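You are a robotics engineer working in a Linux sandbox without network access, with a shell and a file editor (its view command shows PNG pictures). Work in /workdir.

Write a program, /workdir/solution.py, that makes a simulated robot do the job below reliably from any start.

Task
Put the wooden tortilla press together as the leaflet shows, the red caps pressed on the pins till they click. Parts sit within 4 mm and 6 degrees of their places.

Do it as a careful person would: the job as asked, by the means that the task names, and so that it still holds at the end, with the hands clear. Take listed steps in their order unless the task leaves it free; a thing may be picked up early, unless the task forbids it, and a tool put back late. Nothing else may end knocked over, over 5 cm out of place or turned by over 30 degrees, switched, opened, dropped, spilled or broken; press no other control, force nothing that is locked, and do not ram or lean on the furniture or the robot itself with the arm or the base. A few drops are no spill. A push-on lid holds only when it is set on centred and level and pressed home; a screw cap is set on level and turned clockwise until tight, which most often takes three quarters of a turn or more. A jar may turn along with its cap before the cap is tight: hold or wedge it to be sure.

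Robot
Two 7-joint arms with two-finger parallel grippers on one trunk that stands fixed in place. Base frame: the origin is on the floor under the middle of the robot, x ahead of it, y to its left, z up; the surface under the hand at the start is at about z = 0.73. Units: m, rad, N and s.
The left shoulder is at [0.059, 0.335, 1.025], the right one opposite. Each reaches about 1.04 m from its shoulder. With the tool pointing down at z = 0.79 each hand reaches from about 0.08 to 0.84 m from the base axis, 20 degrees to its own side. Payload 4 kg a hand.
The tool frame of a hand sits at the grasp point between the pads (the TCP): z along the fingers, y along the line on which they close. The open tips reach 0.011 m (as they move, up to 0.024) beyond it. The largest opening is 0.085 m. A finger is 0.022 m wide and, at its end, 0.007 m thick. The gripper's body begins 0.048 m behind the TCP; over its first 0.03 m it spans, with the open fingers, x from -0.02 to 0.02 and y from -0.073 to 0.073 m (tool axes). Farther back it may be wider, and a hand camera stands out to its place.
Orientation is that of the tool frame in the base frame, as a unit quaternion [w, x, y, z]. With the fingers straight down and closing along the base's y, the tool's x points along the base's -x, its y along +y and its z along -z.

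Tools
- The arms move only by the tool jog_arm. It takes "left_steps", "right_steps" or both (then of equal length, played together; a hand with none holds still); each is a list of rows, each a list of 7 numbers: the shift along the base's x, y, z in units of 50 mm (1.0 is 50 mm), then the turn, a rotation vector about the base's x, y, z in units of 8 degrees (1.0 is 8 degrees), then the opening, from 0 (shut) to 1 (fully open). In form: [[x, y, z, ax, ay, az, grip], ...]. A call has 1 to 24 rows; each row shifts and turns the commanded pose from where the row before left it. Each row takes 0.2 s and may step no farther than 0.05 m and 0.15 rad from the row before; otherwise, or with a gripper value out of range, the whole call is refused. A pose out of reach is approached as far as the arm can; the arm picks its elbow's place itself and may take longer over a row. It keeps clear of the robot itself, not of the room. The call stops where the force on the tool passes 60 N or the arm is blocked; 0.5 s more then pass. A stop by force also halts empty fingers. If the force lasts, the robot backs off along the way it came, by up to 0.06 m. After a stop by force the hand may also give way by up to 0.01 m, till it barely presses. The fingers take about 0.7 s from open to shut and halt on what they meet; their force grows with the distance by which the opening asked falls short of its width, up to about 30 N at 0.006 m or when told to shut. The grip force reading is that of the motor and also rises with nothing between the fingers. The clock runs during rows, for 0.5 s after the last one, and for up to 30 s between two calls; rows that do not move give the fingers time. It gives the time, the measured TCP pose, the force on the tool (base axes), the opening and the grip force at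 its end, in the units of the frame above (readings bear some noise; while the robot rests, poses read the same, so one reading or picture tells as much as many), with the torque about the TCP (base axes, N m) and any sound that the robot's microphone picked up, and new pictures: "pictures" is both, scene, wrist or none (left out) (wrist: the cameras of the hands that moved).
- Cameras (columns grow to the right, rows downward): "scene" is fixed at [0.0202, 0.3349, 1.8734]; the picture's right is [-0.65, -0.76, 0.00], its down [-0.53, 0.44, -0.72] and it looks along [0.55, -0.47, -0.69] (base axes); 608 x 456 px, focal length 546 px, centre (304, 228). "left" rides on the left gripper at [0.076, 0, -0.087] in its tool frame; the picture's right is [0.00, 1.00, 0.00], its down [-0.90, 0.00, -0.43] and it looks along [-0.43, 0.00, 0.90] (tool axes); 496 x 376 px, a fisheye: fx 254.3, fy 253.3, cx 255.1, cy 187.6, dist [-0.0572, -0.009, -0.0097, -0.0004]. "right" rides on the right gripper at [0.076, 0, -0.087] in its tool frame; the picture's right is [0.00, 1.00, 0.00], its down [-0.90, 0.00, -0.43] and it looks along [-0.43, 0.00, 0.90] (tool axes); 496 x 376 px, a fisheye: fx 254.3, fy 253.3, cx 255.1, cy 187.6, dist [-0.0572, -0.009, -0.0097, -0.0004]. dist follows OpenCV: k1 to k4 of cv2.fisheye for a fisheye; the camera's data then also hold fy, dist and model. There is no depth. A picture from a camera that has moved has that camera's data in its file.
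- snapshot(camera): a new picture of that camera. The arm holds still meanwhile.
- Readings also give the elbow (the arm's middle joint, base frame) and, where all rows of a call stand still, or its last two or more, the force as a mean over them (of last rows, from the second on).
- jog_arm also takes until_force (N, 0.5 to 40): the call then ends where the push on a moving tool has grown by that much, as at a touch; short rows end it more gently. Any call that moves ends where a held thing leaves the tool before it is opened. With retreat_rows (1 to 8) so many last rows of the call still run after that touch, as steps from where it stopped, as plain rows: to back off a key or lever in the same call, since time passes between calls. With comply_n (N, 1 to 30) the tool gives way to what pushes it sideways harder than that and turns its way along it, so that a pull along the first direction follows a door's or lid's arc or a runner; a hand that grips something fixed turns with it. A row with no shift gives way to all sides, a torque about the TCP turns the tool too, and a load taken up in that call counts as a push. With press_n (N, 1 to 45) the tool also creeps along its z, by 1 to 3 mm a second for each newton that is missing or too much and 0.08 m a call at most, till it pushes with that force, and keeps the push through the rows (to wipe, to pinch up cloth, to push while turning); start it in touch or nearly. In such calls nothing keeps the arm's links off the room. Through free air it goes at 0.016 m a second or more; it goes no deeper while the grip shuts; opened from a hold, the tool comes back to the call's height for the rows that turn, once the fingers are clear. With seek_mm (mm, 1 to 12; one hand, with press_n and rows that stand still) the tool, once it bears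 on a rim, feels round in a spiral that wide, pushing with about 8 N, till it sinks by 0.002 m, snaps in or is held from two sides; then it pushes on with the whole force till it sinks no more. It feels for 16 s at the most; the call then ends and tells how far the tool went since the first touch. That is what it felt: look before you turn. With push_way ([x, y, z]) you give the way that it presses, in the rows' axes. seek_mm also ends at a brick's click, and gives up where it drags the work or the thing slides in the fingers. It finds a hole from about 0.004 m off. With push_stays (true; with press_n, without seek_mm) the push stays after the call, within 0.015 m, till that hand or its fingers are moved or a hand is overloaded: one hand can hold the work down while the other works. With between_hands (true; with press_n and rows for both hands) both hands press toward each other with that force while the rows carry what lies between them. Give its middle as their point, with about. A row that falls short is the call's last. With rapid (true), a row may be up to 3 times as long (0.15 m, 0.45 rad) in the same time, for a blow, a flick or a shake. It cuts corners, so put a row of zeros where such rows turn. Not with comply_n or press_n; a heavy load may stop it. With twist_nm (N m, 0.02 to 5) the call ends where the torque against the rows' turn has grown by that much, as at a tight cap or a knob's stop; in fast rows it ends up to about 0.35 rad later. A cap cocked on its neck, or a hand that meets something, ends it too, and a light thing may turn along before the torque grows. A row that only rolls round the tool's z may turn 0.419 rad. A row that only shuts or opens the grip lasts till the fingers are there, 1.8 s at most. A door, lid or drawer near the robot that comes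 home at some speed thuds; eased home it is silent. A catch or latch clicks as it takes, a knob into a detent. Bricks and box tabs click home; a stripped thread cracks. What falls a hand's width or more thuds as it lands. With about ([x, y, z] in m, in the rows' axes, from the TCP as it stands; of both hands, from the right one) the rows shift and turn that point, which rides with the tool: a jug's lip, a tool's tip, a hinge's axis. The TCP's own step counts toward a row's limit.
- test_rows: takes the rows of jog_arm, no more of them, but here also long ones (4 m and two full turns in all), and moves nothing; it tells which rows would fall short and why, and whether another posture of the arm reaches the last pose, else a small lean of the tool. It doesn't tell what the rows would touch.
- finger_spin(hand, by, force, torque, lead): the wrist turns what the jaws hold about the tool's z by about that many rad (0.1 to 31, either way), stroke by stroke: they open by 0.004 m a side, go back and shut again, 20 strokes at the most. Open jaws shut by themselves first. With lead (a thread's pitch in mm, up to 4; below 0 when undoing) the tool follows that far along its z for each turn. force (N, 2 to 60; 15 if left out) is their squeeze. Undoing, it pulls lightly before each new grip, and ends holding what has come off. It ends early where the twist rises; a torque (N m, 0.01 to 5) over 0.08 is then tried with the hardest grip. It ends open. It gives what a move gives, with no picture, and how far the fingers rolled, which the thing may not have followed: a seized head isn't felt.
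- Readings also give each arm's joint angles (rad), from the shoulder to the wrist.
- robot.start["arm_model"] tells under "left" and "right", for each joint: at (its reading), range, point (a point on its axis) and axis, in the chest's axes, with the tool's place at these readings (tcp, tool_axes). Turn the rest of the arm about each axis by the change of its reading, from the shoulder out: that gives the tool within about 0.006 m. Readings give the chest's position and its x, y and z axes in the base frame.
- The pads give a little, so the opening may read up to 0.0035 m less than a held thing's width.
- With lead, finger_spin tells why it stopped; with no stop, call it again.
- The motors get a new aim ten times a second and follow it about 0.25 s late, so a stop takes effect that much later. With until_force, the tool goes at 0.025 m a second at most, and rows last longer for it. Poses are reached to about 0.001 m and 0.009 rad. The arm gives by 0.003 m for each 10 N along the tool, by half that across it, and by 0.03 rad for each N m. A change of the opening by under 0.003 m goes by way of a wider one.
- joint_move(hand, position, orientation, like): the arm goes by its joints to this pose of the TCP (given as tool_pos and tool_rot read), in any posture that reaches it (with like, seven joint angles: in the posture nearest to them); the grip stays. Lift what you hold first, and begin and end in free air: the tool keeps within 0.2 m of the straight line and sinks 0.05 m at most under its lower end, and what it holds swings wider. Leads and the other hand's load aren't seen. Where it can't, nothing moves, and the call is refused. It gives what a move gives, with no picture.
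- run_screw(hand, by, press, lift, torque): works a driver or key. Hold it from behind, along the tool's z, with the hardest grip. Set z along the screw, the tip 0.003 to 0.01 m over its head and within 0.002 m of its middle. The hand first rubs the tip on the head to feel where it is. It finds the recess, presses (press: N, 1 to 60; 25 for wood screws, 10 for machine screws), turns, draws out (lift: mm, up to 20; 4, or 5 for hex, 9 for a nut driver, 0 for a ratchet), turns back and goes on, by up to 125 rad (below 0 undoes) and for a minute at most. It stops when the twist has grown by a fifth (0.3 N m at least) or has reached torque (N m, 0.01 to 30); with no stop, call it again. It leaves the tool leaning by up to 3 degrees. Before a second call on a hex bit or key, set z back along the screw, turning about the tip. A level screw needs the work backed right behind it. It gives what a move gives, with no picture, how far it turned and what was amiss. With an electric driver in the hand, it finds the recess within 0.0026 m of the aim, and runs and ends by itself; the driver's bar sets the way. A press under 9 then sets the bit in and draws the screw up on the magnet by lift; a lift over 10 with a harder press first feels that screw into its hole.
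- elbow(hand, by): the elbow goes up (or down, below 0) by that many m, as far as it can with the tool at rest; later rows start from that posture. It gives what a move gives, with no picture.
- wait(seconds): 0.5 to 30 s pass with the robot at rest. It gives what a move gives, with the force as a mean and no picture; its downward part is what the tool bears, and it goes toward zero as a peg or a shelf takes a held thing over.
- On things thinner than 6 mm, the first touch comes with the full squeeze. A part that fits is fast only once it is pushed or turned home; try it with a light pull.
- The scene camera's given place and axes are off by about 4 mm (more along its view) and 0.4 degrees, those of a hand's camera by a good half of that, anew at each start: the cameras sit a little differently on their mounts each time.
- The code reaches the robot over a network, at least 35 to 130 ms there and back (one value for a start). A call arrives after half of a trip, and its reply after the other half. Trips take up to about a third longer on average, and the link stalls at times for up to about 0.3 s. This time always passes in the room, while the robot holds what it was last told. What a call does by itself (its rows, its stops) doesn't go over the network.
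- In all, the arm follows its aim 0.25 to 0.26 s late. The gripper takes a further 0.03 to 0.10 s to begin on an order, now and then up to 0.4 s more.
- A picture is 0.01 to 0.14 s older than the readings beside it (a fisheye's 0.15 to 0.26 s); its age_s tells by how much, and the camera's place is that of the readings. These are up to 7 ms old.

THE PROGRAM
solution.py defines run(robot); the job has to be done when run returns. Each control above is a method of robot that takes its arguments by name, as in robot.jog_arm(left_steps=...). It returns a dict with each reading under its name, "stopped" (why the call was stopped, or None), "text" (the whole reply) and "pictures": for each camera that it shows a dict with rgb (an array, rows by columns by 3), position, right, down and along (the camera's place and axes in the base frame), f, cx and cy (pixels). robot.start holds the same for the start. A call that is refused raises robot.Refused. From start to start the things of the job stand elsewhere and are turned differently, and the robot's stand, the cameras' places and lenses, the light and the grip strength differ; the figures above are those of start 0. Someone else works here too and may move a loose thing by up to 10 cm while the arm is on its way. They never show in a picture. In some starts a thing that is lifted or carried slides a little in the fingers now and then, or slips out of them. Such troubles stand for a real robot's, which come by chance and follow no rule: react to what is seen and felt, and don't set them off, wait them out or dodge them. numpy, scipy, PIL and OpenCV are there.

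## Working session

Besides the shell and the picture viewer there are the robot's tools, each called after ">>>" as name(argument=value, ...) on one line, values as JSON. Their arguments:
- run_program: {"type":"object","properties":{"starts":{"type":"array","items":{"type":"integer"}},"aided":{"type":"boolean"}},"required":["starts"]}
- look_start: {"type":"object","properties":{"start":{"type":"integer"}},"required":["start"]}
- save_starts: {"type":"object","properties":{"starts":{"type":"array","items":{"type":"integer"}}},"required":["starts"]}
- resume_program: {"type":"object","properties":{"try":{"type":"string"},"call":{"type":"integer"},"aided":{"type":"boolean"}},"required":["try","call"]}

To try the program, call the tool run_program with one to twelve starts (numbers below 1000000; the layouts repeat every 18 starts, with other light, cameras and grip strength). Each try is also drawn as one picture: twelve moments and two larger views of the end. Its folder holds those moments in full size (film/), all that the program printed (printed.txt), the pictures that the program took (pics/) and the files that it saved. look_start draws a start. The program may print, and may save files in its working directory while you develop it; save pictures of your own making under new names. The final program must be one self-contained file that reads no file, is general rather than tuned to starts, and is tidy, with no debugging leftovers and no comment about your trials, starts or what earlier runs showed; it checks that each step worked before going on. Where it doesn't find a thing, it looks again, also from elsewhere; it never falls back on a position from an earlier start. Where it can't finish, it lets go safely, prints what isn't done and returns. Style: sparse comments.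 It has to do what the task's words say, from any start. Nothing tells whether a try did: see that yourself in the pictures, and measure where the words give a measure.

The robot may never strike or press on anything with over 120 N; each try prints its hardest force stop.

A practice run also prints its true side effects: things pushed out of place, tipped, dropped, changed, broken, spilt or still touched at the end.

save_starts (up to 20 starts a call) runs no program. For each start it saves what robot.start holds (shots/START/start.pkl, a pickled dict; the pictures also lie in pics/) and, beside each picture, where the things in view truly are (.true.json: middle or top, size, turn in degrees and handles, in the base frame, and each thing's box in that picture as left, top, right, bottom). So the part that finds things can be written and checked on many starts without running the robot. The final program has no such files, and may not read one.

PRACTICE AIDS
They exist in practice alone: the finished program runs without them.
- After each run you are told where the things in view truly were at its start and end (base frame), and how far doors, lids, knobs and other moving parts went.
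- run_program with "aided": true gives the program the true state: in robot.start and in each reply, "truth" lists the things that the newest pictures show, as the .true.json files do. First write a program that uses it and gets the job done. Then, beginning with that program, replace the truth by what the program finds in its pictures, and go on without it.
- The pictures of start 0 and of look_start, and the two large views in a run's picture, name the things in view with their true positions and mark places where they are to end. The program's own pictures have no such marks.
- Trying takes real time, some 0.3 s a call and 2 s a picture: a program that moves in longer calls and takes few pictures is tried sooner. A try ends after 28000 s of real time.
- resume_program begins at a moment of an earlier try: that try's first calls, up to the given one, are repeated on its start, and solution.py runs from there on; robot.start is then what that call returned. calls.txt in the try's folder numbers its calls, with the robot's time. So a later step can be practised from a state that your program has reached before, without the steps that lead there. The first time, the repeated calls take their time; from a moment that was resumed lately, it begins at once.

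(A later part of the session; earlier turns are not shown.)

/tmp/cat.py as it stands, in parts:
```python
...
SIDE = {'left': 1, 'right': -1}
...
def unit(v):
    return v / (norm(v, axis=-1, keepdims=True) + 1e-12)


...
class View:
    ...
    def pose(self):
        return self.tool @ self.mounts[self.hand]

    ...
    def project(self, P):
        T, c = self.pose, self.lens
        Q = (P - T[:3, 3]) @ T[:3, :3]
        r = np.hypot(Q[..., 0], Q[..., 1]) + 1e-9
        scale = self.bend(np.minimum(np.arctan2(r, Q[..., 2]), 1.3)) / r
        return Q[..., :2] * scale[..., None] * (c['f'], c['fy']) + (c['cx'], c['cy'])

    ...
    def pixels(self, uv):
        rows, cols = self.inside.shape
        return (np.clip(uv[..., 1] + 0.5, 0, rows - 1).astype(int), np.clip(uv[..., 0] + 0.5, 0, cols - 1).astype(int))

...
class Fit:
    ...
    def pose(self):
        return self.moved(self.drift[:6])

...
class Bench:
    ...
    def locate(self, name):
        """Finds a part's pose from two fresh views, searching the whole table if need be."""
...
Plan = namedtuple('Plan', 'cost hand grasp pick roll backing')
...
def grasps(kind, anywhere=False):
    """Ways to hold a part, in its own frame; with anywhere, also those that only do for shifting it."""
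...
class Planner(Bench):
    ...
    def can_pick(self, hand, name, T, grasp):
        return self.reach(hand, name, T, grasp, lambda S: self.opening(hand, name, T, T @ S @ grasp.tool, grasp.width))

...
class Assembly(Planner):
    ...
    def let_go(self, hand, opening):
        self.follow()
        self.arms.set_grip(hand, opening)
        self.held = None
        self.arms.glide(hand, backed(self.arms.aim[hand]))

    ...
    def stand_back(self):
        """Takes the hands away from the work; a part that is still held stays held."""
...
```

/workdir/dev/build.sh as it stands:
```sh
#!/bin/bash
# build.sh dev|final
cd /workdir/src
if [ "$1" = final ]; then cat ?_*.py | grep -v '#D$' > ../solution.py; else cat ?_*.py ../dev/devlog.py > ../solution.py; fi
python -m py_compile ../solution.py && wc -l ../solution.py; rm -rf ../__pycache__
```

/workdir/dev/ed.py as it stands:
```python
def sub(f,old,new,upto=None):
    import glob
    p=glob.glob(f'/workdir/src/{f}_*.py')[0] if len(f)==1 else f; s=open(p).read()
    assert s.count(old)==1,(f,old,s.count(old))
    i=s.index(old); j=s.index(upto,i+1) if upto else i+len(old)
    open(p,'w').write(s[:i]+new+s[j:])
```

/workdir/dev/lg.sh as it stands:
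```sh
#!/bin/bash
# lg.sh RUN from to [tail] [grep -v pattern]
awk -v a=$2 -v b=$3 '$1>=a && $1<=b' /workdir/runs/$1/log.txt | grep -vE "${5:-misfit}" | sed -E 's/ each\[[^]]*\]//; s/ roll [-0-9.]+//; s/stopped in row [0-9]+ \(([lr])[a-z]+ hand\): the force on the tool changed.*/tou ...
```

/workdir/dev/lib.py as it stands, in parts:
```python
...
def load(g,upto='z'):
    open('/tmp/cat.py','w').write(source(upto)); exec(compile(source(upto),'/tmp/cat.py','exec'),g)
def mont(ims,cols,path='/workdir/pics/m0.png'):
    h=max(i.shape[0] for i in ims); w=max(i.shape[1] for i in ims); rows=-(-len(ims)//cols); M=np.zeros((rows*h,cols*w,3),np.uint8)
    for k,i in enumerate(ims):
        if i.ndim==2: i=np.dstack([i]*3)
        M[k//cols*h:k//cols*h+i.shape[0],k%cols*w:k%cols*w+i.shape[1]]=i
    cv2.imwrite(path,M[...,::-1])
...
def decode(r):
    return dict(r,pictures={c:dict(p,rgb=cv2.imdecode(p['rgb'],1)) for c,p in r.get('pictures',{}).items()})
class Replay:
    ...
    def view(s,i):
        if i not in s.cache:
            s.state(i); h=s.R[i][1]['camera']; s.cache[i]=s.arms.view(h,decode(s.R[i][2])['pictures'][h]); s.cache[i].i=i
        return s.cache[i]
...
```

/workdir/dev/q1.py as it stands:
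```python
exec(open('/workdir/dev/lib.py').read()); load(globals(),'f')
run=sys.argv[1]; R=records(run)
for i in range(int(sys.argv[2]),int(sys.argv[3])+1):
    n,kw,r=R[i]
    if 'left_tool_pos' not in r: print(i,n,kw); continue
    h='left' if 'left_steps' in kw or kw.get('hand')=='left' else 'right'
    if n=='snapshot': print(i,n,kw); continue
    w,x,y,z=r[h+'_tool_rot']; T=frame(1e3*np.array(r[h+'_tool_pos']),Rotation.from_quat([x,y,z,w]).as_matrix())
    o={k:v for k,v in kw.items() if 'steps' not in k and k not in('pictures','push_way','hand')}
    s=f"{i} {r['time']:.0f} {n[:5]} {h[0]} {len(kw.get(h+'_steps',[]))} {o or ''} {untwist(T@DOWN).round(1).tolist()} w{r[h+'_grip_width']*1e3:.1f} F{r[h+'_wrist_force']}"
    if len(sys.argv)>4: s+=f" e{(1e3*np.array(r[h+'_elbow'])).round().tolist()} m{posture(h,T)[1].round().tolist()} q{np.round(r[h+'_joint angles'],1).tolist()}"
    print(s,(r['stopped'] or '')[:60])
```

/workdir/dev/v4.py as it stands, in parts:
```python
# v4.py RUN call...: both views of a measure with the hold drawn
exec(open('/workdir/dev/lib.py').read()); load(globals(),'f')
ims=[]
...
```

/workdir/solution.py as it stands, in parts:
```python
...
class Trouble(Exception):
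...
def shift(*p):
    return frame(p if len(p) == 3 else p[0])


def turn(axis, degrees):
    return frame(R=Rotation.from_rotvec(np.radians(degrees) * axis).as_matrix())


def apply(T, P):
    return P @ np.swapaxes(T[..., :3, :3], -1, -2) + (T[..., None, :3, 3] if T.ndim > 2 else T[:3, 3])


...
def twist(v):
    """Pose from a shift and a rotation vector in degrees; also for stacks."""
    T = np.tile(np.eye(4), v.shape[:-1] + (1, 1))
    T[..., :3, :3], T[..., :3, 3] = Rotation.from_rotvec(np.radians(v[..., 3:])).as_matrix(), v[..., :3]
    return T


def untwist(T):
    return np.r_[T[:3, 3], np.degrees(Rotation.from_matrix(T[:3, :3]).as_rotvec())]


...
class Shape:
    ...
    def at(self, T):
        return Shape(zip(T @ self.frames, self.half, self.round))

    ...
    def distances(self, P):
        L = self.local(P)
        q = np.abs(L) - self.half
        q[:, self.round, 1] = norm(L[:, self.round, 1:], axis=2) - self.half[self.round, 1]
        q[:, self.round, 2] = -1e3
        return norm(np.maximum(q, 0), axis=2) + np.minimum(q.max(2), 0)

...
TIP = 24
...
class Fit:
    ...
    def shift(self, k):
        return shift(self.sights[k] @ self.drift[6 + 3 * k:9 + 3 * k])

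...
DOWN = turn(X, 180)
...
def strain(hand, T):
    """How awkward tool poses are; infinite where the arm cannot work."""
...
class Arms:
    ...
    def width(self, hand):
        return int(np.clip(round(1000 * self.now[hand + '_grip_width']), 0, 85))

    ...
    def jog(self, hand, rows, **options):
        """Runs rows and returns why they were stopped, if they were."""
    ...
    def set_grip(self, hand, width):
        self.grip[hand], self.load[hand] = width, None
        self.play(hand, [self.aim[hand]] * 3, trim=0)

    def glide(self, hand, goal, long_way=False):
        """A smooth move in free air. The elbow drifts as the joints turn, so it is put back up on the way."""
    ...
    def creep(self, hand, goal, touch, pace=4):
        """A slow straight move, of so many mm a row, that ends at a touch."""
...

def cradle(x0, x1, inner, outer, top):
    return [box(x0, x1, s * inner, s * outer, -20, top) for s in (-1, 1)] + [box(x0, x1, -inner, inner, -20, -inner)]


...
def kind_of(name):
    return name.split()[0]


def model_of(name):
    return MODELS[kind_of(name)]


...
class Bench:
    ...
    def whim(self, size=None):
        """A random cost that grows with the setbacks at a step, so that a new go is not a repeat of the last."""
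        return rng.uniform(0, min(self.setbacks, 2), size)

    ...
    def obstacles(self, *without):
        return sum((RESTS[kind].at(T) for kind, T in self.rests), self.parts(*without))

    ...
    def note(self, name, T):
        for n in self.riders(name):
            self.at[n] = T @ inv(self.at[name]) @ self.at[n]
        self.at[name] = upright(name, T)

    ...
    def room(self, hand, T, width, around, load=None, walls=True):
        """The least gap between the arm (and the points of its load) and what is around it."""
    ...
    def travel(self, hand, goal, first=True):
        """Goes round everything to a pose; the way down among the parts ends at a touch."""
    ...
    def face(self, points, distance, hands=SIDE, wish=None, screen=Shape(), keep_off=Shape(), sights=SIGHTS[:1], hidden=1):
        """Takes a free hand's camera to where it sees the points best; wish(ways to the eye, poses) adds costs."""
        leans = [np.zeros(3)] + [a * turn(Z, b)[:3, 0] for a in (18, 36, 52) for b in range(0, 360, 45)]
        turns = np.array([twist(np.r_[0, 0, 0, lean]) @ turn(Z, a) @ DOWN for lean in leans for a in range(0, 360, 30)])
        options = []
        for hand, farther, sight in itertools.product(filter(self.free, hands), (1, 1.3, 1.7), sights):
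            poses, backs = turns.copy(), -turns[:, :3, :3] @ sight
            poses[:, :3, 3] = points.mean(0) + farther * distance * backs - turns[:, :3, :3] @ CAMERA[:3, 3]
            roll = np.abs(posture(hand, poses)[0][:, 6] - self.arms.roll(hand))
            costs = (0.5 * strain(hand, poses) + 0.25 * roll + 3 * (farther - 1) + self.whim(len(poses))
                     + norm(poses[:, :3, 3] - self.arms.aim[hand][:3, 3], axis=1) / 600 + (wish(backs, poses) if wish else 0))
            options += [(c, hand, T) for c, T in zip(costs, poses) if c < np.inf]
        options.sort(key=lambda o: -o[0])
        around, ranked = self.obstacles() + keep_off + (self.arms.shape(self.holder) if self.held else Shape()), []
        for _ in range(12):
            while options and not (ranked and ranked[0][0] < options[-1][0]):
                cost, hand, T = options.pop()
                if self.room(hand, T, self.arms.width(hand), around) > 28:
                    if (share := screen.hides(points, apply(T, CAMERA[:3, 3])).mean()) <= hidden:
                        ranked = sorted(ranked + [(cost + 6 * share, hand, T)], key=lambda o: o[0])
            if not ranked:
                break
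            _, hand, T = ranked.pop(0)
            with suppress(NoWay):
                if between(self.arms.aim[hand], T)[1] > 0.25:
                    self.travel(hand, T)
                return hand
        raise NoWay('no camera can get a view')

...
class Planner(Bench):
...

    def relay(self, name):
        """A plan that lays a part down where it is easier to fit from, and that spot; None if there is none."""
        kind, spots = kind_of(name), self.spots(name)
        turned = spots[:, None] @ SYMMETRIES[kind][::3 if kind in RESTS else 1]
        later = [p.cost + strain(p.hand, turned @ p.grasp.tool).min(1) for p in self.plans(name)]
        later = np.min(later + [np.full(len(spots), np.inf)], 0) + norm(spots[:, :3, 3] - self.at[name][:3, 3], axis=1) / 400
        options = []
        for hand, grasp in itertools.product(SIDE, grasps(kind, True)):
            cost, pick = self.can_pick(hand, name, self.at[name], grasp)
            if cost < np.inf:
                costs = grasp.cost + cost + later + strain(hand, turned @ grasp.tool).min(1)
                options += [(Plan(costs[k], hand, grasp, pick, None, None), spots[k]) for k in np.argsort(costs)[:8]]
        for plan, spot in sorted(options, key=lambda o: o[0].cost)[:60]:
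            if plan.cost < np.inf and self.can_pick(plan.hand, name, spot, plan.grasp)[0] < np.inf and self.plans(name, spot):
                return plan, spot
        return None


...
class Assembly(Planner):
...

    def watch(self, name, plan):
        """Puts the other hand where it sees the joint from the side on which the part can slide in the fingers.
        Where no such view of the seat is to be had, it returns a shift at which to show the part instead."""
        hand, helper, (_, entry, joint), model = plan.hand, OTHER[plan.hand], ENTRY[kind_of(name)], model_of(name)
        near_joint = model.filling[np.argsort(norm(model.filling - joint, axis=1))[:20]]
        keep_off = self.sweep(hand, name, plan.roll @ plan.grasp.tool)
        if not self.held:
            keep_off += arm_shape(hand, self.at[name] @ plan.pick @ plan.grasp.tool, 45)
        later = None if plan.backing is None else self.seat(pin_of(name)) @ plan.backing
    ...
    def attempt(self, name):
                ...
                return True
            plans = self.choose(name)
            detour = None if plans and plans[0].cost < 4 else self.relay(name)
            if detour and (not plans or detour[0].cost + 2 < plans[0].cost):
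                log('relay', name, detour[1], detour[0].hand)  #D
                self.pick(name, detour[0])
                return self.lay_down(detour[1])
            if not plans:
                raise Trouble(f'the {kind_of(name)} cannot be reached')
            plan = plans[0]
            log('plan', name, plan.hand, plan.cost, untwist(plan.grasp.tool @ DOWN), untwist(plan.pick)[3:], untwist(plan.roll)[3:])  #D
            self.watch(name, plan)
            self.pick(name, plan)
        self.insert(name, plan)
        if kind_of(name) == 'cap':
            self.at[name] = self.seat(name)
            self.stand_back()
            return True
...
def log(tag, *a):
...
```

View /workdir/runs/019_start209/film.png

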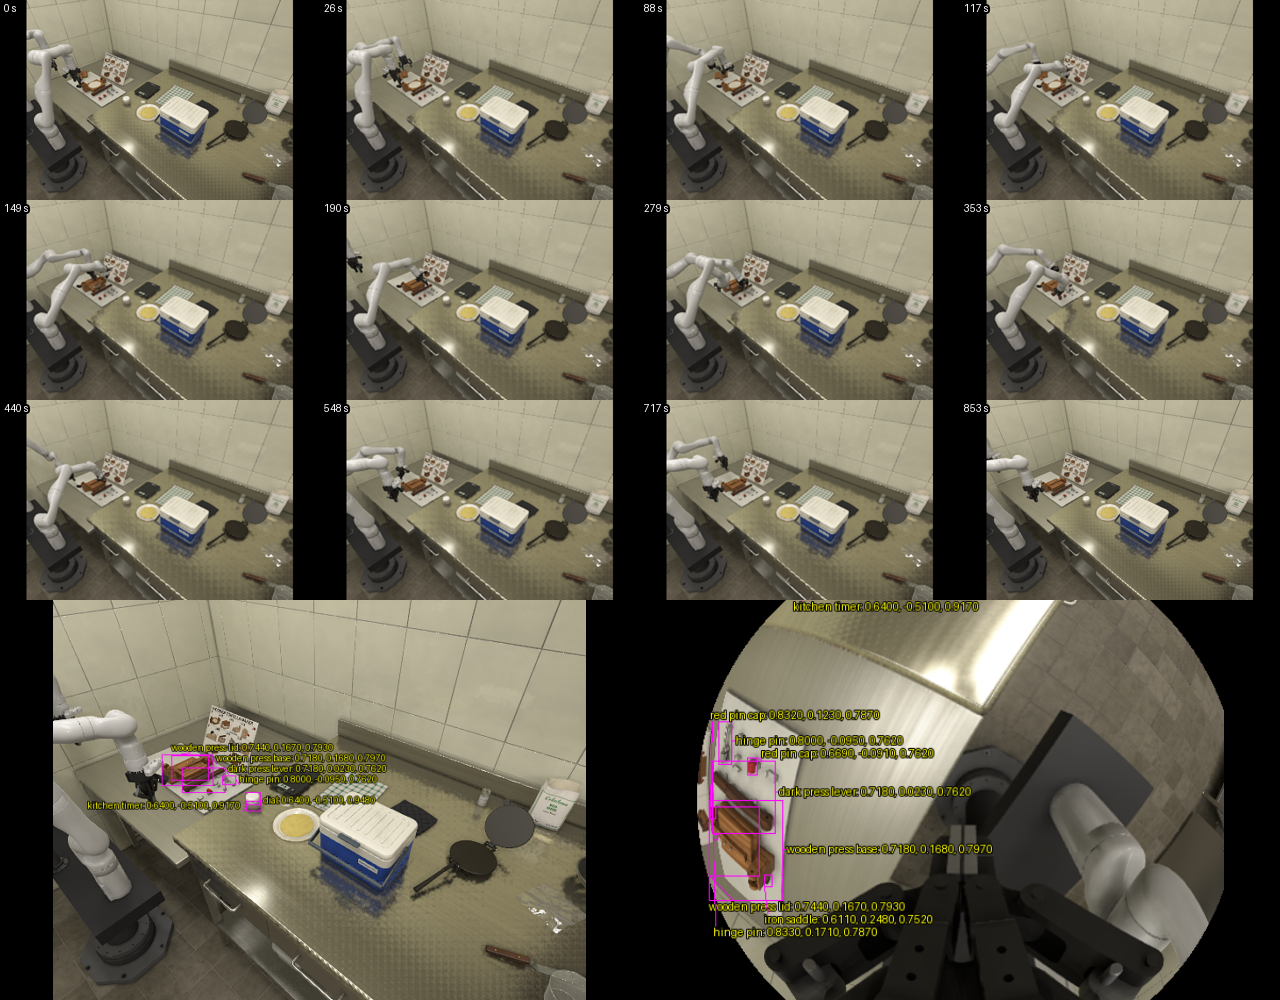

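```bash
cd /workdir; grep -h "TROUBLE.*slipped" runs/*/log.txt | awk '{print $4}' | sort | uniq -c; grep -c . /dev/null; for d in runs/019_start20[4689] runs/019_start210; do echo $d; grep -E "slipped|gripped|located (lid|saddle|lever)" $d/log.txt | grep -B2 -A3 slipped | grep -E "slipped|gripped|located (saddle|lever)" | cut -c1-110; done; cat dev/resume.py
```

```text
      1 cap
      5 lever
      2 lid
      2 pin
      4 saddle
0
runs/019_start204
172 411s located lever (651.4,-121.1,761.9) yaw -1.3 pitch 0.2 roll 3.2 ERR(-0.6,-0.1,-0.1) -0.3 tilt 0
188 452s gripped left 28 [-0.3, -0.1, 1.6]
189 455s TROUBLE lever it slipped out of the fingers
207 504s located lever (651.6,-117.9,761.8) yaw 1.2 pitch 0.0 roll -0.8 ERR(-0.4,1.1,-0.2) 0.2 tilt 0
216 530s gripped left 28 [-0.6, 0.1, 0.1]
257 622s gripped right 22 [0.9, 0.5, 0.6]
runs/019_start206
179 415s located saddle (700.3,114.1,751.2) yaw 52.3 pitch 0.2 roll 0.2 ERR(0.3,1.1,-0.8) 0.3 tilt 0
191 450s gripped left 28 [0.9, -0.6, 0.8]
192 452s TROUBLE saddle it slipped out of the fingers
219 509s located saddle (693.8,148.5,755.0) yaw 78.8 pitch 0.4 roll -89.6 ERR(0.8,0.5,-1.0) -7.2 tilt 90
235 550s gripped right 56 [0.0, 0.3, -0.1]
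244 580s TROUBLE saddle it slipped out of the fingers
273 632s located saddle (690.6,156.0,754.9) yaw -99.3 pitch -0.4 roll -89.2 ERR(-0.4,1.0,-1.1) 52.7 tilt 90
294 675s gripped right 56 [-0.1, -0.4, 0.3]
295 681s TROUBLE saddle it slipped out of the fingers
331 768s located saddle (429.7,-9.4,743.2) yaw -98.4 pitch 0.1 roll -89.8 ERR(-0.3,-0.4,-0.8) -73.4 tilt 90
342 800s gripped right 56 [-0.1, -0.9, -0.1]
runs/019_start208
226 539s located lever (654.5,33.3,761.9) yaw -1.7 pitch 0.1 roll 1.7 ERR(-0.5,0.3,-0.1) 0.3 tilt 0
244 577s gripped left 28 [0.8, -0.2, -0.6]
245 579s TROUBLE lever it slipped out of the fingers
266 627s located lever (652.7,28.3,762.6) yaw -6.8 pitch 0.1 roll -1.2 ERR(-0.3,-0.7,0.6) 0.2 tilt 0
281 665s gripped left 28 [-0.9, 0.9, 0.5]
282 668s TROUBLE lever it slipped out of the fingers
310 736s located lever (651.7,26.5,762.5) yaw -7.0 pitch 0.1 roll -1.1 ERR(-0.3,-0.5,0.5) -0.0 tilt 0
328 778s gripped left 28 [-0.7, 0.1, 0.9]
366 862s gripped right 22 [0.5, 0.5, 0.9]
runs/019_start209
183 442s located saddle (591.4,303.5,750.9) yaw 113.1 pitch -0.0 roll -0.7 ERR(0.4,0.5,-1.1) 0.1 tilt 0
199 475s gripped left 28 [0.5, -0.8, 0.7]
201 481s TROUBLE saddle it slipped out of the fingers
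231 549s located saddle (610.9,247.5,750.8) yaw -95.9 pitch -0.7 roll 0.3 ERR(-0.1,-0.5,-1.2) 0.1 tilt 0
runs/019_start210
43 128s gripped left 28 [0.3, 0.5, 0.2]
44 131s TROUBLE lid it slipped out of the fingers
72 206s gripped left 28 [-0.2, -0.3, -0.8]
116 306s gripped right 22 [0.4, -0.2, 0.0]
# resume.py RUN STEP [extra.py]: builds a dev solution that goes on from the start of that step; prints the call number
import sys,subprocess,pickle,base64
run,step=sys.argv[1:3]
subprocess.run(['/workdir/dev/build.sh','dev'])
raw=open(f'/workdir/runs/{run}/state_{step}.pkl','rb').read(); t=pickle.loads(raw)[2]
code=f'''

import base64 as _b64
_RESUME = _pk.loads(_b64.b64decode({base64.b64encode(raw)!r}))


def _arms(self, robot):
    self.robot, self.now, self.heard, self.load = robot, robot.start, '', dict.fromkeys(SIDE)
    self.__dict__.update(_RESUME[1])
    if 'left_tool_pos' not in self.now:
        self.now = robot.wait(seconds=0.5)
    log('mounts', {{h: untwist(inv(CAMERA) @ self.mounts[h]).round(2).tolist() for h in SIDE}})
    _pk.dump(_RESUME[1], open('arms.pkl', 'wb'))


Arms.__init__ = _arms
Assembly.survey = lambda self: self.__dict__.update(_RESUME[0])
'''
if len(sys.argv)>3: code+=open(sys.argv[3]).read()
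open('/workdir/solution.py','a').write(code)
print('time',t)
for l in open(f'/workdir/runs/{run}/calls.txt'):
    if f'{t:.1f}' in l: print(l[:100].strip())
```

```bash
cd /workdir; cat dev/orth.py; cat dev/lib.py | head -60; ls shots | head -40 | tr '\n' ' '
```

```text
from cam import *
def grid(p,o,ex,ey,w,h,res,label='',step=0.01):
    im=ortho(p,o,ex,ey,w,h,res)
    im=np.ascontiguousarray((255*(im/255.)**0.7).astype(np.uint8))
    H,W=im.shape[:2]
    ov=im.copy()
    for k in range(-40,41):
        u=int(round(W/2+k*step/res-.5)); v=int(round(H/2+k*step/res-.5))
        c=(0,255,255) if k%5==0 else (0,120,255)
        cv2.line(ov,(u,0),(u,H),c,1); cv2.line(ov,(0,v),(W,v),c,1)
    im=cv2.addWeighted(im,.75,ov,.25,0)
    for k in range(-40,41,2):
        u=int(round(W/2+k*step/res-.5)); v=int(round(H/2+k*step/res-.5))
        cv2.putText(im,str(int(round(k*step*1000))),(u-8,10),0,.35,(255,255,0),1); cv2.putText(im,str(int(round(-k*step*1000))),(0,v+4),0,.35,(255,255,0),1)
    cv2.putText(im,label,(30,H-8),0,.5,(255,0,255),1)
    return im
def mont(ims,cols,out):
    h=max(i.shape[0] for i in ims); w=max(i.shape[1] for i in ims)
    W=np.zeros((h*((len(ims)+cols-1)//cols),w*cols,3),np.uint8)
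    for k,i in enumerate(ims): W[(k//cols)*h:(k//cols)*h+i.shape[0],(k%cols)*w:(k%cols)*w+i.shape[1]]=i
    Image.fromarray(W).save(out)
import sys,glob,pickle,json,numpy as np,cv2,time
def source(upto='z'):
    return ''.join(open(f).read() for f in sorted(glob.glob('/workdir/src/?_*.py')) if f.split('/')[-1][0]<=upto)
def load(g,upto='z'):
    open('/tmp/cat.py','w').write(source(upto)); exec(compile(source(upto),'/tmp/cat.py','exec'),g)
def mont(ims,cols,path='/workdir/pics/m0.png'):
    h=max(i.shape[0] for i in ims); w=max(i.shape[1] for i in ims); rows=-(-len(ims)//cols); M=np.zeros((rows*h,cols*w,3),np.uint8)
    for k,i in enumerate(ims):
        if i.ndim==2: i=np.dstack([i]*3)
        M[k//cols*h:k//cols*h+i.shape[0],k%cols*w:k%cols*w+i.shape[1]]=i
    cv2.imwrite(path,M[...,::-1])
def rzm(a):
    a=np.radians(a); return np.array([[np.cos(a),-np.sin(a),0],[np.sin(a),np.cos(a),0],[0,0,1]])
def tpose(t,by=0):
    n=t['name'].split()[-1]; T=np.eye(4); a=by-90 if n in('pin','cap') else t['yaw']+90; T[:3,:3]=rzm(a)
    T[:3,3]=np.array(t['centre'])*1e3-T[:3,:3]@{'base':(0,0,55),'lid':(27,0,23),'saddle':(0,0,0),'lever':(116.5,0,0),'pin':(26,0,0),'cap':(12,0,0)}[n]; return n,T
KINDS=('base','lid','saddle','lever','pin','cap')
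def shot(s):
    st=pickle.load(open(f'/workdir/shots/{s}/start.pkl','rb')); L=[]
    for c in('scene','left','right'):
        for t in json.load(open(f'/workdir/shots/{s}/pics/000_{c}.true.json'))['things']:
            if not any(t['centre']==u['centre'] for u in L): L.append(t)
    by=([t['yaw']+90 for t in L if 'board' in t['name']]+[0])[0]
    return st,[tpose(t,by) for t in L if t['name'].split()[-1] in KINDS]
def draw(g,v,items,sc=2,others=None,im=None):
    if im is None: im=cv2.resize(v.lens['rgb'],None,fx=sc,fy=sc,interpolation=cv2.INTER_CUBIC)
    for k,T,*c in items:
        P,n=v.visible(g['MODELS'][k],T,others); uv=v.project(g['apply'](T,P))
        for u in uv: cv2.circle(im,(int((u[0]+.5)*sc),int((u[1]+.5)*sc)),0,c[0] if c else (0,255,0),2 if sc>=2 else 1)
    return im
def oldview(g,p,mounts,tp=None,width=None):
    A=np.array([p['right'],p['down'],p['along']]).T; tool=g['frame'](np.array(p['tp'] if tp is None else tp)*1e3,A@g['CAMERA'][:3,:3].T)
    return g['View'](p,p['hand'],tool,mounts,g['gripper'](round((p['width'] if width is None else width)*1e3)).at(tool))
def err(g,k,T,T0):
    m=g['MODELS'][k].middle; d=g['apply'](T,m)-g['apply'](T0,m); a=g['angle'](T[:3,0],T0[:3,0])
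    if k=='saddle': a=min(a,180-a)
    return d,a
def records(run):
    f=open(f'/workdir/runs/{run}/rec.pkl','rb'); out=[]
    while True:
        try: n,kw,r=pickle.load(f)
        except Exception: return out
        out.append((n,kw,r))
def decode(r):
    return dict(r,pictures={c:dict(p,rgb=cv2.imdecode(p['rgb'],1)) for c,p in r.get('pictures',{}).items()})
class Replay:
    "views of a recorded run: .view(i) for the snapshot call i"
    def __init__(s,g,run):
        s.g=g; s.R=records(run); s.run=run
        class Rb: start=decode(s.R[0][2])
        s.arms=g['Arms'](Rb); s.snaps=[i for i,r in enumerate(s.R) if r[0]=='snapshot']; s.cache={}
        for l in open(f'/workdir/runs/{run}/log.txt'):
            if ' mounts ' in l:
                for h,v in eval(l.split('mounts ')[1]).items(): s.arms.mounts[h]=g['CAMERA']@g['twist'](np.array(v))
    def state(s,i):
        while 'left_tool_pos' not in s.R[i][2]: i-=1
        s.arms.now=s.R[i][2]; return s.R[i][2]
    def view(s,i):
        if i not in s.cache:
            s.state(i); h=s.R[i][1]['camera']; s.cache[i]=s.arms.view(h,decode(s.R[i][2])['pictures'][h]); s.cache[i].i=i
0 1 10 11 12 13 14 15 16 17 2 3 4 5 6 7 8 9 
```

```bash
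cd /workdir; cat > dev/o2.py <<'E'
# plan views of the table from all hand pictures of a run
exec(open('/workdir/dev/lib.py').read()); load(globals(),'f')
ims=[]
for run in sys.argv[1:]:
    Rp=Replay(globals(),run); xs=np.arange(1050,100,-3.); ys=np.arange(800,-600,-3.); P=np.dstack(list(np.meshgrid(xs,ys,indexing='ij'))+[np.full((len(xs),len(ys)),732.)])
    acc=[]
    V=[Rp.arms.view(h,decode(Rp.R[0][2])['pictures'][h]) for h in SIDE]+[Rp.view(i) for i in Rp.snaps[:14]]
    for v in V:
        uv=v.project(P); px=v.pixels(uv); ok=v.open[px]&(unit(P-v.eye)@v.pose[:3,2]>.5)
        acc.append(np.where(ok[...,None],v.lens['rgb'][px],np.nan))
    im=np.ascontiguousarray(np.nan_to_num(np.nanmedian(acc,0)).astype(np.uint8))
    for x in range(200,1001,100): r=int((1050-x)/3); cv2.putText(im,str(x),(0,r+4),0,.35,(255,255,0)); cv2.line(im,(25,r),(32,r),(255,255,0))
    cv2.putText(im,run[-3:],(400,12),0,.45,(255,0,255)); ims.append(im)
mont(ims,3)
E
python dev/o2.py 019_start{200,202,205,206,209,211} 2>/dev/null
```

```text
(no output)
```

View /workdir/pics/m0.png

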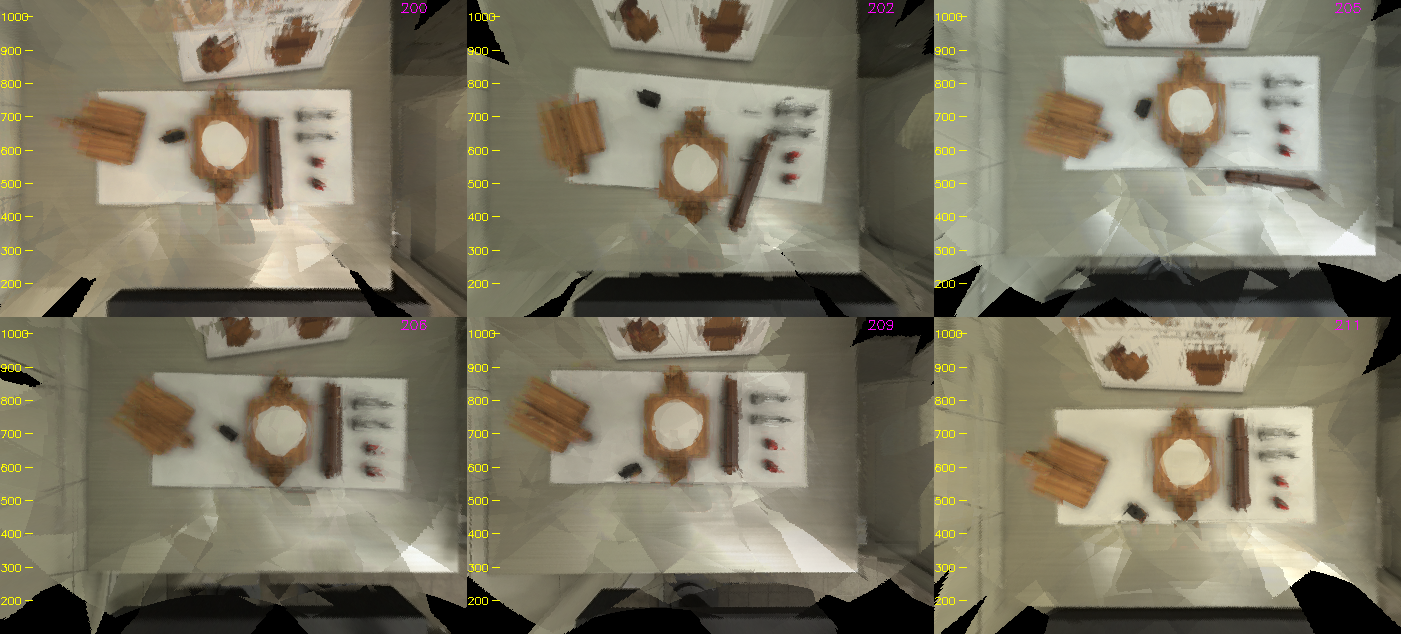

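```bash
cd /workdir; cat > /tmp/e.py <<'E'
exec(open('/workdir/dev/ed.py').read())
sub('d', """        leans = [np.zeros(3)] + [a * turn(Z, b)[:3, 0] for a in (18, 36, 52) for b in range(0, 360, 45)]
        turns = np.array([twist(np.r_[0, 0, 0, lean]) @ turn(Z, a) @ DOWN for lean in leans for a in range(0, 360, 30)])
""", "")
sub('d', "poses, backs = turns.copy(), -turns[:, :3, :3] @ sight", "poses, backs = TURNS.copy(), -TURNS[:, :3, :3] @ sight")
sub('d', "farther * distance * backs - turns[:, :3, :3]", "farther * distance * backs - TURNS[:, :3, :3]")
sub('d', """

def cradle(""", """LEANS = [np.zeros(3)] + [a * turn(Z, b)[:3, 0] for a in (18, 36, 52) for b in range(0, 360, 45)]
TURNS = np.array([twist(np.r_[0, 0, 0, lean]) @ turn(Z, a) @ DOWN for lean in LEANS for a in range(0, 360, 30)])


def cradle(""")
sub('e', """    def relay(self, name):""", '''    def drag(self, name):
        """A hand, its pose with the shut fingertips on top of a part, and the shift that draws it clear of others."""
        around, skin = self.obstacles(name), apply(self.at[name], model_of(name).skin)
        ways = [50 * turn(Z, a)[:3, 0] for a in range(0, 360, 15)]
        way = max(ways, key=lambda w: sum(around.distances(skin + s * w).min() for s in (0.2, 1)) + 5 * self.whim())
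        lowest = np.c_[np.clip(-10 * TURNS[:, 2, :2], -1, 1) * (11, 7), np.full(len(TURNS), TIP)]
        poses = TURNS.copy()
        poses[:, :3, 3] = skin[skin[:, 2] > skin[:, 2].max() - 3].mean(0) - np.einsum('nij,nj->ni', TURNS[:, :3, :3], lowest)
        options = [(cost + self.whim(), hand, T) for hand in SIDE
                   for cost, T in zip(strain(hand, poses) + strain(hand, shift(way) @ poses), poses) if cost < np.inf]
        for _, hand, T in sorted(options, key=lambda o: o[0]):
            if all(self.room(hand, shift(s) @ T, 0, around) > 2 for s in (-2 * Z, way / 2, way, 25 * Z)):
                return hand, T, way
        raise Trouble(f'the {kind_of(name)} cannot be reached')

    def relay(self, name):''')
sub('f', """    def watch(self, name, plan):""", '''    def draw_clear(self, name):
        arms, (hand, tool, way) = self.arms, self.drag(name)
        log('drag', name, hand, untwist(tool @ DOWN), way)  #D
        arms.set_grip(hand, 0)
        self.travel(hand, shift(25 * Z) @ tool)
        if arms.creep(hand, shift(-6 * Z) @ tool, 3, pace=2):
            arms.jog(hand, [np.r_[way / 50 / 20, 0, 0, 0]] * 20, press_n=4, push_way=[0, 0, -1])
            self.note(name, shift(0.7 * way) @ self.at[name])
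        arms.glide(hand, shift(40 * Z) @ arms.aim[hand])

    def watch(self, name, plan):''')
sub('f', """                raise Trouble(f'the {kind_of(name)} cannot be reached')
""", """                return self.draw_clear(name)
""")
E
python /tmp/e.py
cat > dev/resume2.py <<'E'
# resume2.py RUN STEP [extra.py]: like resume.py, for any later call of that step (hands empty)
import sys,subprocess
print(subprocess.run(['python','/workdir/dev/resume.py']+sys.argv[1:3],capture_output=True,text=True).stdout)
code='''

_arms0 = Arms.__init__


def _arms2(self, robot):
    _arms0(self, robot)
    self.aim = {h: self.pose(h) for h in SIDE}
    self.grip = {h: self.width(h) * (self.width(h) > 2) for h in SIDE}


Arms.__init__ = _arms2
'''
if len(sys.argv)>3: code+=open(sys.argv[3]).read()
open('/workdir/solution.py','a').write(code)
E
cat > /tmp/x.py <<'E'
STEPS = STEPS[:4]
E
python dev/resume2.py 019_start209 saddle /tmp/x.py; sed -n '229,233p' runs/019_start209/calls.txt | cut -c1-100
```

```text
1808 ../solution.py
time 429.2
176 429.2 s jog_arm

229 547.6 s jog_arm
230 548.9 s elbow
231 549.1 s snapshot
232 555.9 s jog_arm
233 556.0 s snapshot
```

>>> resume_program(try="019_start209", call=230, aided=true)

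```text
start 209: the program ran to its end; ended at 734 s after 79 calls; force stops 0; side effects: none; picture: runs/020_start209/film.png
truly, at the start (base frame, m): wooden press base middle [0.718, 0.168, 0.797], turned -91.0 degrees; wooden press lid middle [0.735, 0.504, 0.765], turned 150.0 degrees; iron saddle middle [0.591, 0.303, 0.752], turned -157.0 degrees; dark press lever middle [0.718, 0.023, 0.762], turned -91.0 degrees; hinge pin middle [0.8, -0.095, 0.762], turned -6.0 degrees; hinge pin middle [0.74, -0.094, 0.762], turned -6.0 degrees; red pin cap middle [0.669, -0.091, 0.762], turned -1.0 degrees; red pin cap middle [0.609, -0.091, 0.762], turned -1.0 degrees
truly, at the end (base frame, m): wooden press base middle [0.718, 0.168, 0.797], turned -91.0 degrees; wooden press lid middle [0.743, 0.168, 0.793], turned -91.0 degrees; iron saddle middle [0.731, 0.168, 0.814], turned -91.0 degrees; dark press lever middle [0.718, 0.023, 0.762], turned -91.0 degrees; hinge pin middle [0.8, -0.095, 0.762], turned -1.0 degrees; hinge pin middle [0.832, 0.171, 0.787], turned -2.0 degrees; red pin cap middle [0.669, -0.091, 0.762], turned 0.0 degrees; dial middle [0.64, -0.51, 0.948], turned to 0.0 degrees (shut 0.0, open 355.0); kitchen timer middle [0.64, -0.51, 0.917], turned -100.0 degrees
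truly, parts that move: dial turns from 0 (shut) to 355 (open) degrees: 0 at the start, 0 to 0 on the way, 0 at the end
```

```bash
cd /workdir; dev/lg.sh 020_start209 0 100 30 'misfit| fit |inhand'; n=$(grep -m1 ' drag ' runs/020_start209/log.txt | cut -d' ' -f1); python dev/q1.py 020_start209 $n $((n+9)) | cut -c1-220
```

```text
0 547s mounts {'left': [1.47, 0.15, -4.42, 0.07, 0.03, 0.06], 'right': [1.3, -0.33, 1.07, -0.15, 0.39, -0.25]}
0 547s STEP saddle
10 564s search saddle n394 e0.81 w0.72 c0.99 (606.6,238.6,755.4) yaw -126.7 pitch 0.1 ERR(0.6,-0.4,-0.6) -88.7 tilt 90 19
20 589s located saddle (606.9,238.6,755.1) yaw -126.8 pitch 0.3 ERR(0.9,-0.4,-0.9) -88.8 tilt 90
20 589s drag saddle left [606.9, 238.7, 792.8, -0.0, -0.0, 90.0] [-35.4, 35.4, 0.0]
39 630s search saddle n417 e0.79 w0.75 c0.99 (619.2,295.4,754.8) yaw 53.2 pitch -0.5 ERR(0.2,-0.6,-1.2) 29.2 tilt 90 6
45 647s located saddle (619.1,295.2,754.6) yaw 53.1 pitch 0.2 ERR(0.1,-0.8,-1.4) 29.1 tilt 90
45 647s plan saddle left 5.0 [-0.0, -14.7, 14.5, 46.7, 46.7, -80.9] [180.0, 0.0, 0.0] [0.0, 0.0, 180.0]
59 688s gripped left 56 [0.3, -0.2, -0.8]
67 707s ! jog_arm touch l
68 713s ! jog_arm stopped in row 3 (left hand): it sank and bears again, or is held from two sides; the comm []
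73 718s DONE saddle (731.1,167.9,813.1) yaw 178.8 pitch -0.3 ERR(0.1,-0.1,-0.9) -0.2 tilt 0
79 734s end real 206s cpu 36s
20 snapshot {'camera': 'left'}
21 594 jog_a l 3  [548.2, 261.3, 845.2, -36.6, -10.0, 57.9] w0.0 F[0.9, 0.3, 0.5] 
22 596 jog_a l 3  [548.2, 261.5, 858.8, -36.6, -10.0, 57.9] w0.0 F[-0.1, -0.5, -1.3] 
23 597 elbow l 0 {'by': 0.2} [548.1, 261.4, 858.4, -36.6, -9.9, 57.9] w0.0 F[-0.1, 0.2, 0.0] 
24 598 jog_a l 5  [561.5, 256.4, 858.6, -29.5, -6.0, 65.0] w0.0 F[0.1, 0.2, 0.6] 
25 600 jog_a l 5  [575.4, 251.3, 859.1, -20.9, -3.0, 72.8] w0.0 F[0.4, -0.4, -0.5] 
26 602 jog_a l 8  [606.2, 238.1, 857.0, 0.1, -0.1, 89.8] w0.0 F[0.9, 0.4, -0.5] 
27 604 elbow l 0 {'by': 0.2} [606.2, 238.2, 857.2, 0.1, -0.1, 89.8] w0.0 F[1.0, 0.5, -0.8] 
28 607 jog_a l 10 {'until_force': 10} [606.9, 237.9, 817.0, 0.1, -0.1, 89.8] w0.0 F[0.4, -0.6, 0.7] 
29 610 jog_a l 16 {'until_force': 3} [605.7, 238.5, 786.6, 0.1, -0.1, 90.4] w0.0 F[0.4, 0.2, -0.9] 
```

```bash
cd /workdir; cat > dev/x_corner.py <<'E'

_assemble = Assembly.assemble


def _put(self, name, rel):
    self.locate(name)
    T = self.at['base'] @ rel
    opts = []
    for hand, g in itertools.product(SIDE, grasps(kind_of(name))):
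        c, pick = self.can_pick(hand, name, self.at[name], g)
        if c < np.inf:
            for up in (4, 12, 20, 30, 40, 50, 60):
                c2, roll = self.can_pick(hand, name, shift(up * Z) @ T, g)
                if c2 < np.inf:
                    opts.append((c + c2 + up / 8, hand, g, pick, roll, up))
                    break
    _, hand, g, pick, roll, up = min(opts, key=lambda o: o[0])
    log('put', name, hand, up)
    self.pick(name, Plan(0, hand, g, pick, None, None))
    tool = shift(up * Z) @ T @ roll @ g.tool
    self.travel(hand, shift(15 * Z) @ tool)
    self.arms.creep(hand, tool, 4)
    self.let_go(hand, g.width + 9)
    self.at[name] = T


def _test(self):
    for name, rel in _PUT:
        try:
            _put(self, name, rel)
        except Trouble as t:
            log('TROUBLE', name, 'put', t)
            self.stand_back()
    _assemble(self)


Assembly.assemble = _test
E
cat dev/x_corner.py - > /tmp/x.py <<'E'
_PUT = [('saddle', shift(-101, 61, 10) @ turn(Z, 90)), ('cap 2', shift(-98, -56, 11) @ turn(Z, 90)), ('pin 2', shift(-30, -97, 11))]
E
python dev/resume.py 019_start211 saddle /tmp/x.py
```

```text
1808 ../solution.py
time 301.7
129 301.7 s jog_arm
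```

>>> resume_program(try="019_start211", call=129, aided=true)

```text
start 211: the program crashed; ended at 387 s after 31 calls; force stops 0; side effects: none; picture: runs/021_start211/film.png
truly, at the start (base frame, m): wooden press base middle [0.605, 0.049, 0.797], turned -89.0 degrees; wooden press lid middle [0.594, 0.392, 0.765], turned -25.0 degrees; iron saddle middle [0.471, 0.188, 0.752], turned 140.0 degrees; dark press lever middle [0.608, -0.096, 0.762], turned -89.0 degrees; hinge pin middle [0.693, -0.212, 0.762], turned -5.0 degrees; hinge pin middle [0.633, -0.213, 0.762], turned -5.0 degrees; red pin cap middle [0.562, -0.212, 0.762], turned 1.0 degrees; red pin cap middle [0.502, -0.212, 0.762], turned 1.0 degrees; white prep board middle [0.605, 0.049, 0.746], turned -89.0 degrees; dial middle [0.54, -0.66, 0.948], turned to 0.0 degrees (shut 0.0, open 355.0); kitchen timer middle [0.54, -0.66, 0.917], turned -100.0 degrees
truly, at the end (base frame, m): wooden press base middle [0.605, 0.049, 0.797], turned -89.0 degrees; wooden press lid middle [0.631, 0.049, 0.793], turned -90.0 degrees; iron saddle middle [0.501, 0.11, 0.752], turned -179.0 degrees; dark press lever middle [0.608, -0.096, 0.762], turned -89.0 degrees; hinge pin middle [0.72, 0.054, 0.787], turned 1.0 degrees; hinge pin middle [0.633, -0.213, 0.762], turned 59.0 degrees; red pin cap middle [0.72, 0.007, 0.787], turned 1.0 degrees; red pin cap middle [0.502, -0.212, 0.762], turned 1.0 degrees; white prep board middle [0.605, 0.049, 0.746], turned -89.0 degrees
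truly, parts that move: dial turns from 0 (shut) to 355 (open) degrees: 0 at the start, 0 to 0 on the way, 0 at the end; kitchen scale tare button slides from 0 (shut) to 2 (open) mm: -0 at the start, -0 to -0 on the way, -0 at the end
Traceback (most recent call last):
  File "solution.py", line 1800, in run
    _run(_Rec(robot))
    ~~~~^^^^^^^^^^^^^
  File "solution.py", line 1715, in run
    job.assemble()
    ~~~~~~~~~~~~^^
  File "solution.py", line 1855, in _test
    _put(self, name, rel)
    ~~~~^^^^^^^^^^^^^^^^^
  File "solution.py", line 1842, in _put
    _, hand, g, pick, roll, up = min(opts, key=lambda o: o[0])
                                 ~~~^^^^^^^^^^^^^^^^^^^^^^^^^^
ValueError: min() iterable argument is empty
```

```bash
cd /workdir; sed -i 's/(4, 12, 20, 30, 40, 50, 60)/(4, 12, 20, 30, 40, 50, 60, 75, 90, 110)/' dev/x_corner.py; cat dev/x_corner.py - > /tmp/x.py <<'E'
_PUT = [('saddle', shift(-101, 61, 10) @ turn(Z, 90)), ('cap 2', shift(-97, -62, 11) @ turn(Z, -90)), ('pin 2', shift(-30, 98, 11))]
E
python dev/resume.py 019_start211 saddle /tmp/x.py; dev/lg.sh 021_start211 0 100 8 'misfit| fit |inhand'
```

```text
1808 ../solution.py
time 301.7
129 301.7 s jog_arm
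0 301s mounts {'left': [-1.05, 3.41, 0.49, -0.19, 0.03, -0.16], 'right': [4.9, -0.19, -3.8, -0.18, 0.04, 0.08]}
5 313s located saddle (470.3,188.4,753.5) yaw 49.4 pitch -0.2 ERR(-0.7,0.4,1.5) -0.6 tilt 0
5 313s put saddle right 50
17 356s gripped right 28 [-0.8, -0.2, 0.2]
31 387s located cap 2 (502.1,-212.4,764.2) yaw -89.6 pitch -0.0 ERR(0.1,-0.4,2.2)
31 387s end real 243s cpu 39s
```

>>> resume_program(try="019_start211", call=129, aided=true)

```text
start 211: the program ran to its end; ended at 1160 s after 308 calls; force stops 0; side effects: none; picture: runs/022_start211/film.png
truly, at the start (base frame, m): wooden press base middle [0.605, 0.049, 0.797], turned -89.0 degrees; wooden press lid middle [0.594, 0.392, 0.765], turned -25.0 degrees; iron saddle middle [0.471, 0.188, 0.752], turned 140.0 degrees; dark press lever middle [0.608, -0.096, 0.762], turned -89.0 degrees; hinge pin middle [0.693, -0.212, 0.762], turned -5.0 degrees; hinge pin middle [0.633, -0.213, 0.762], turned -5.0 degrees; red pin cap middle [0.562, -0.212, 0.762], turned 1.0 degrees; red pin cap middle [0.502, -0.212, 0.762], turned 1.0 degrees; white prep board middle [0.605, 0.049, 0.746], turned -89.0 degrees; dial middle [0.54, -0.66, 0.948], turned to 0.0 degrees (shut 0.0, open 355.0); kitchen timer middle [0.54, -0.66, 0.917], turned -100.0 degrees
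truly, at the end (base frame, m): wooden press base middle [0.605, 0.049, 0.797], turned -89.0 degrees; wooden press lid middle [0.631, 0.049, 0.793], turned -90.0 degrees; dark press lever middle [0.606, 0.049, 0.836], turned -89.0 degrees; hinge pin middle [0.72, 0.054, 0.787], turned 1.0 degrees; hinge pin middle [0.49, 0.051, 0.836], turned -179.0 degrees; red pin cap middle [0.72, 0.007, 0.787], turned 1.0 degrees; red pin cap middle [0.49, 0.004, 0.836], turned -179.0 degrees; kitchen timer middle [0.54, -0.66, 0.917], turned -100.0 degrees
truly, parts that move: dial turns from 0 (shut) to 355 (open) degrees: 0 at the start, 0 to 0 on the way, 0 at the end
```

```bash
cd /workdir; dev/lg.sh 022_start211 0 400 70 'misfit| fit |inhand|press|located base|located lid|search'
```

```text
0 301s mounts {'left': [-1.05, 3.41, 0.49, -0.19, 0.03, -0.16], 'right': [4.9, -0.19, -3.8, -0.18, 0.04, 0.08]}
5 313s located saddle (470.2,188.4,753.5) yaw 49.5 pitch -0.0 ERR(-0.8,0.4,1.5) -0.5 tilt 0
5 313s put saddle right 50
17 358s gripped right 28 [-0.3, 0.7, -0.5]
31 388s located cap 2 (502.0,-212.4,764.2) yaw -89.4 pitch -0.0 ERR(0.0,-0.4,2.2)
31 388s put cap 2 right 30
38 428s gripped right 21 [0.5, 0.8, -0.8]
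60 478s located pin 2 (631.9,-213.3,764.2) yaw -89.6 pitch -0.0 ERR(-1.1,-0.3,2.2)
60 478s put pin 2 left 40
69 527s gripped left 22 [0.8, 0.5, 0.0]
77 545s STEP saddle
82 555s located saddle (501.3,110.2,754.3) yaw 90.0 pitch -0.4 ERR(-0.7,1.2,2.3) 0.0 tilt 0
82 555s drag saddle right [497.4, 104.7, 789.9, -18.2, -4.9, 59.5] [-35.4, 35.4, 0.0]
91 587s ! jog_arm touch r
98 603s located saddle (468.3,143.2,753.7) yaw 91.9 pitch 0.0 ERR(0.3,0.2,1.7) -0.1 tilt 0
98 603s plan saddle left 0.1 [-3.0, 0.0, 18.5, -0.0, -10.0, -0.0] [0.0, 0.0, 0.0] [0.0, 0.0, 0.0]
109 637s ! jog_arm touch l
111 640s gripped left 28 [1.0, -0.8, 0.2]
124 670s DONE saddle (618.9,47.7,815.3) yaw 0.2 pitch -0.1 ERR(-1.1,-0.3,1.3) 0.2 tilt 0
124 670s STEP lever
131 686s located lever (607.1,-96.2,763.5) yaw 0.6 pitch 0.3 ERR(-0.9,-0.2,1.5) -0.4 tilt 0
131 686s plan lever left 0.3 [109.6, -0.0, 16.5, -15.7, -0.0, 179.3] [0.0, 0.0, 0.0] [0.0, 0.0, 0.0]
147 730s gripped left 28 [-0.1, 0.0, 0.4]
157 749s ! jog_arm touch l
163 754s DONE lever (605.8,48.6,837.5) yaw 0.5 pitch -0.3 ERR(-0.2,-0.4,1.5) -0.5 tilt 0
163 754s STEP pin 2
175 789s located pin 2 (602.7,153.0,753.3) yaw -6.9 pitch -5.9 ERR(-0.3,-0.0,2.3)
175 789s drag pin 2 left [563.9, 157.7, 791.7, -0.0, 0.0, 0.0] [0.0, 50.0, 0.0]
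180 823s ! jog_arm touch l
195 864s located pin 2 (604.4,169.5,753.0) yaw -1.0 pitch -3.3 ERR(0.4,1.5,3.0)
195 864s drag pin 2 left [567.0, 170.2, 789.4, -0.0, 0.0, 0.0] [0.0, 50.0, 0.0]
199 902s ! jog_arm touch l
216 948s located pin 2 (604.2,182.7,752.4) yaw -0.1 pitch -5.5 ERR(-0.8,-0.3,2.4)
216 948s plan pin 2 left 0.3 [-4.0, 0.0, 16.0, -0.0, 0.0, 0.0] [0.0, 0.0, 0.0] [0.0, 0.0, 0.0]
231 981s gripped left 22 [0.5, 0.0, -0.3]
249 1010s DONE pin 2 (488.1,61.5,838.3) yaw -90.4 pitch 3.2 ERR(-1.9,-0.5,2.3)
249 1010s STEP cap 2
272 1081s located cap 2 (470.9,-35.9,754.7) yaw -92.6 pitch 3.4 ERR(-0.1,0.1,1.7)
272 1081s plan cap 2 right 0.3 [22.2, 0.0, 17.5, -0.0, 10.0, 0.0] [-5.0, 0.0, 0.0] [0.0, 0.0, 0.0]
285 1111s gripped right 22 [-0.5, 0.3, 0.4]
301 1147s ! jog_arm  ['heard: snap']
304 1151s DONE cap 2 (490.0,4.8,838.6) yaw -89.6 pitch 0.0 ERR(0.0,0.8,2.6)
308 1160s end real 2615s cpu 272s
```

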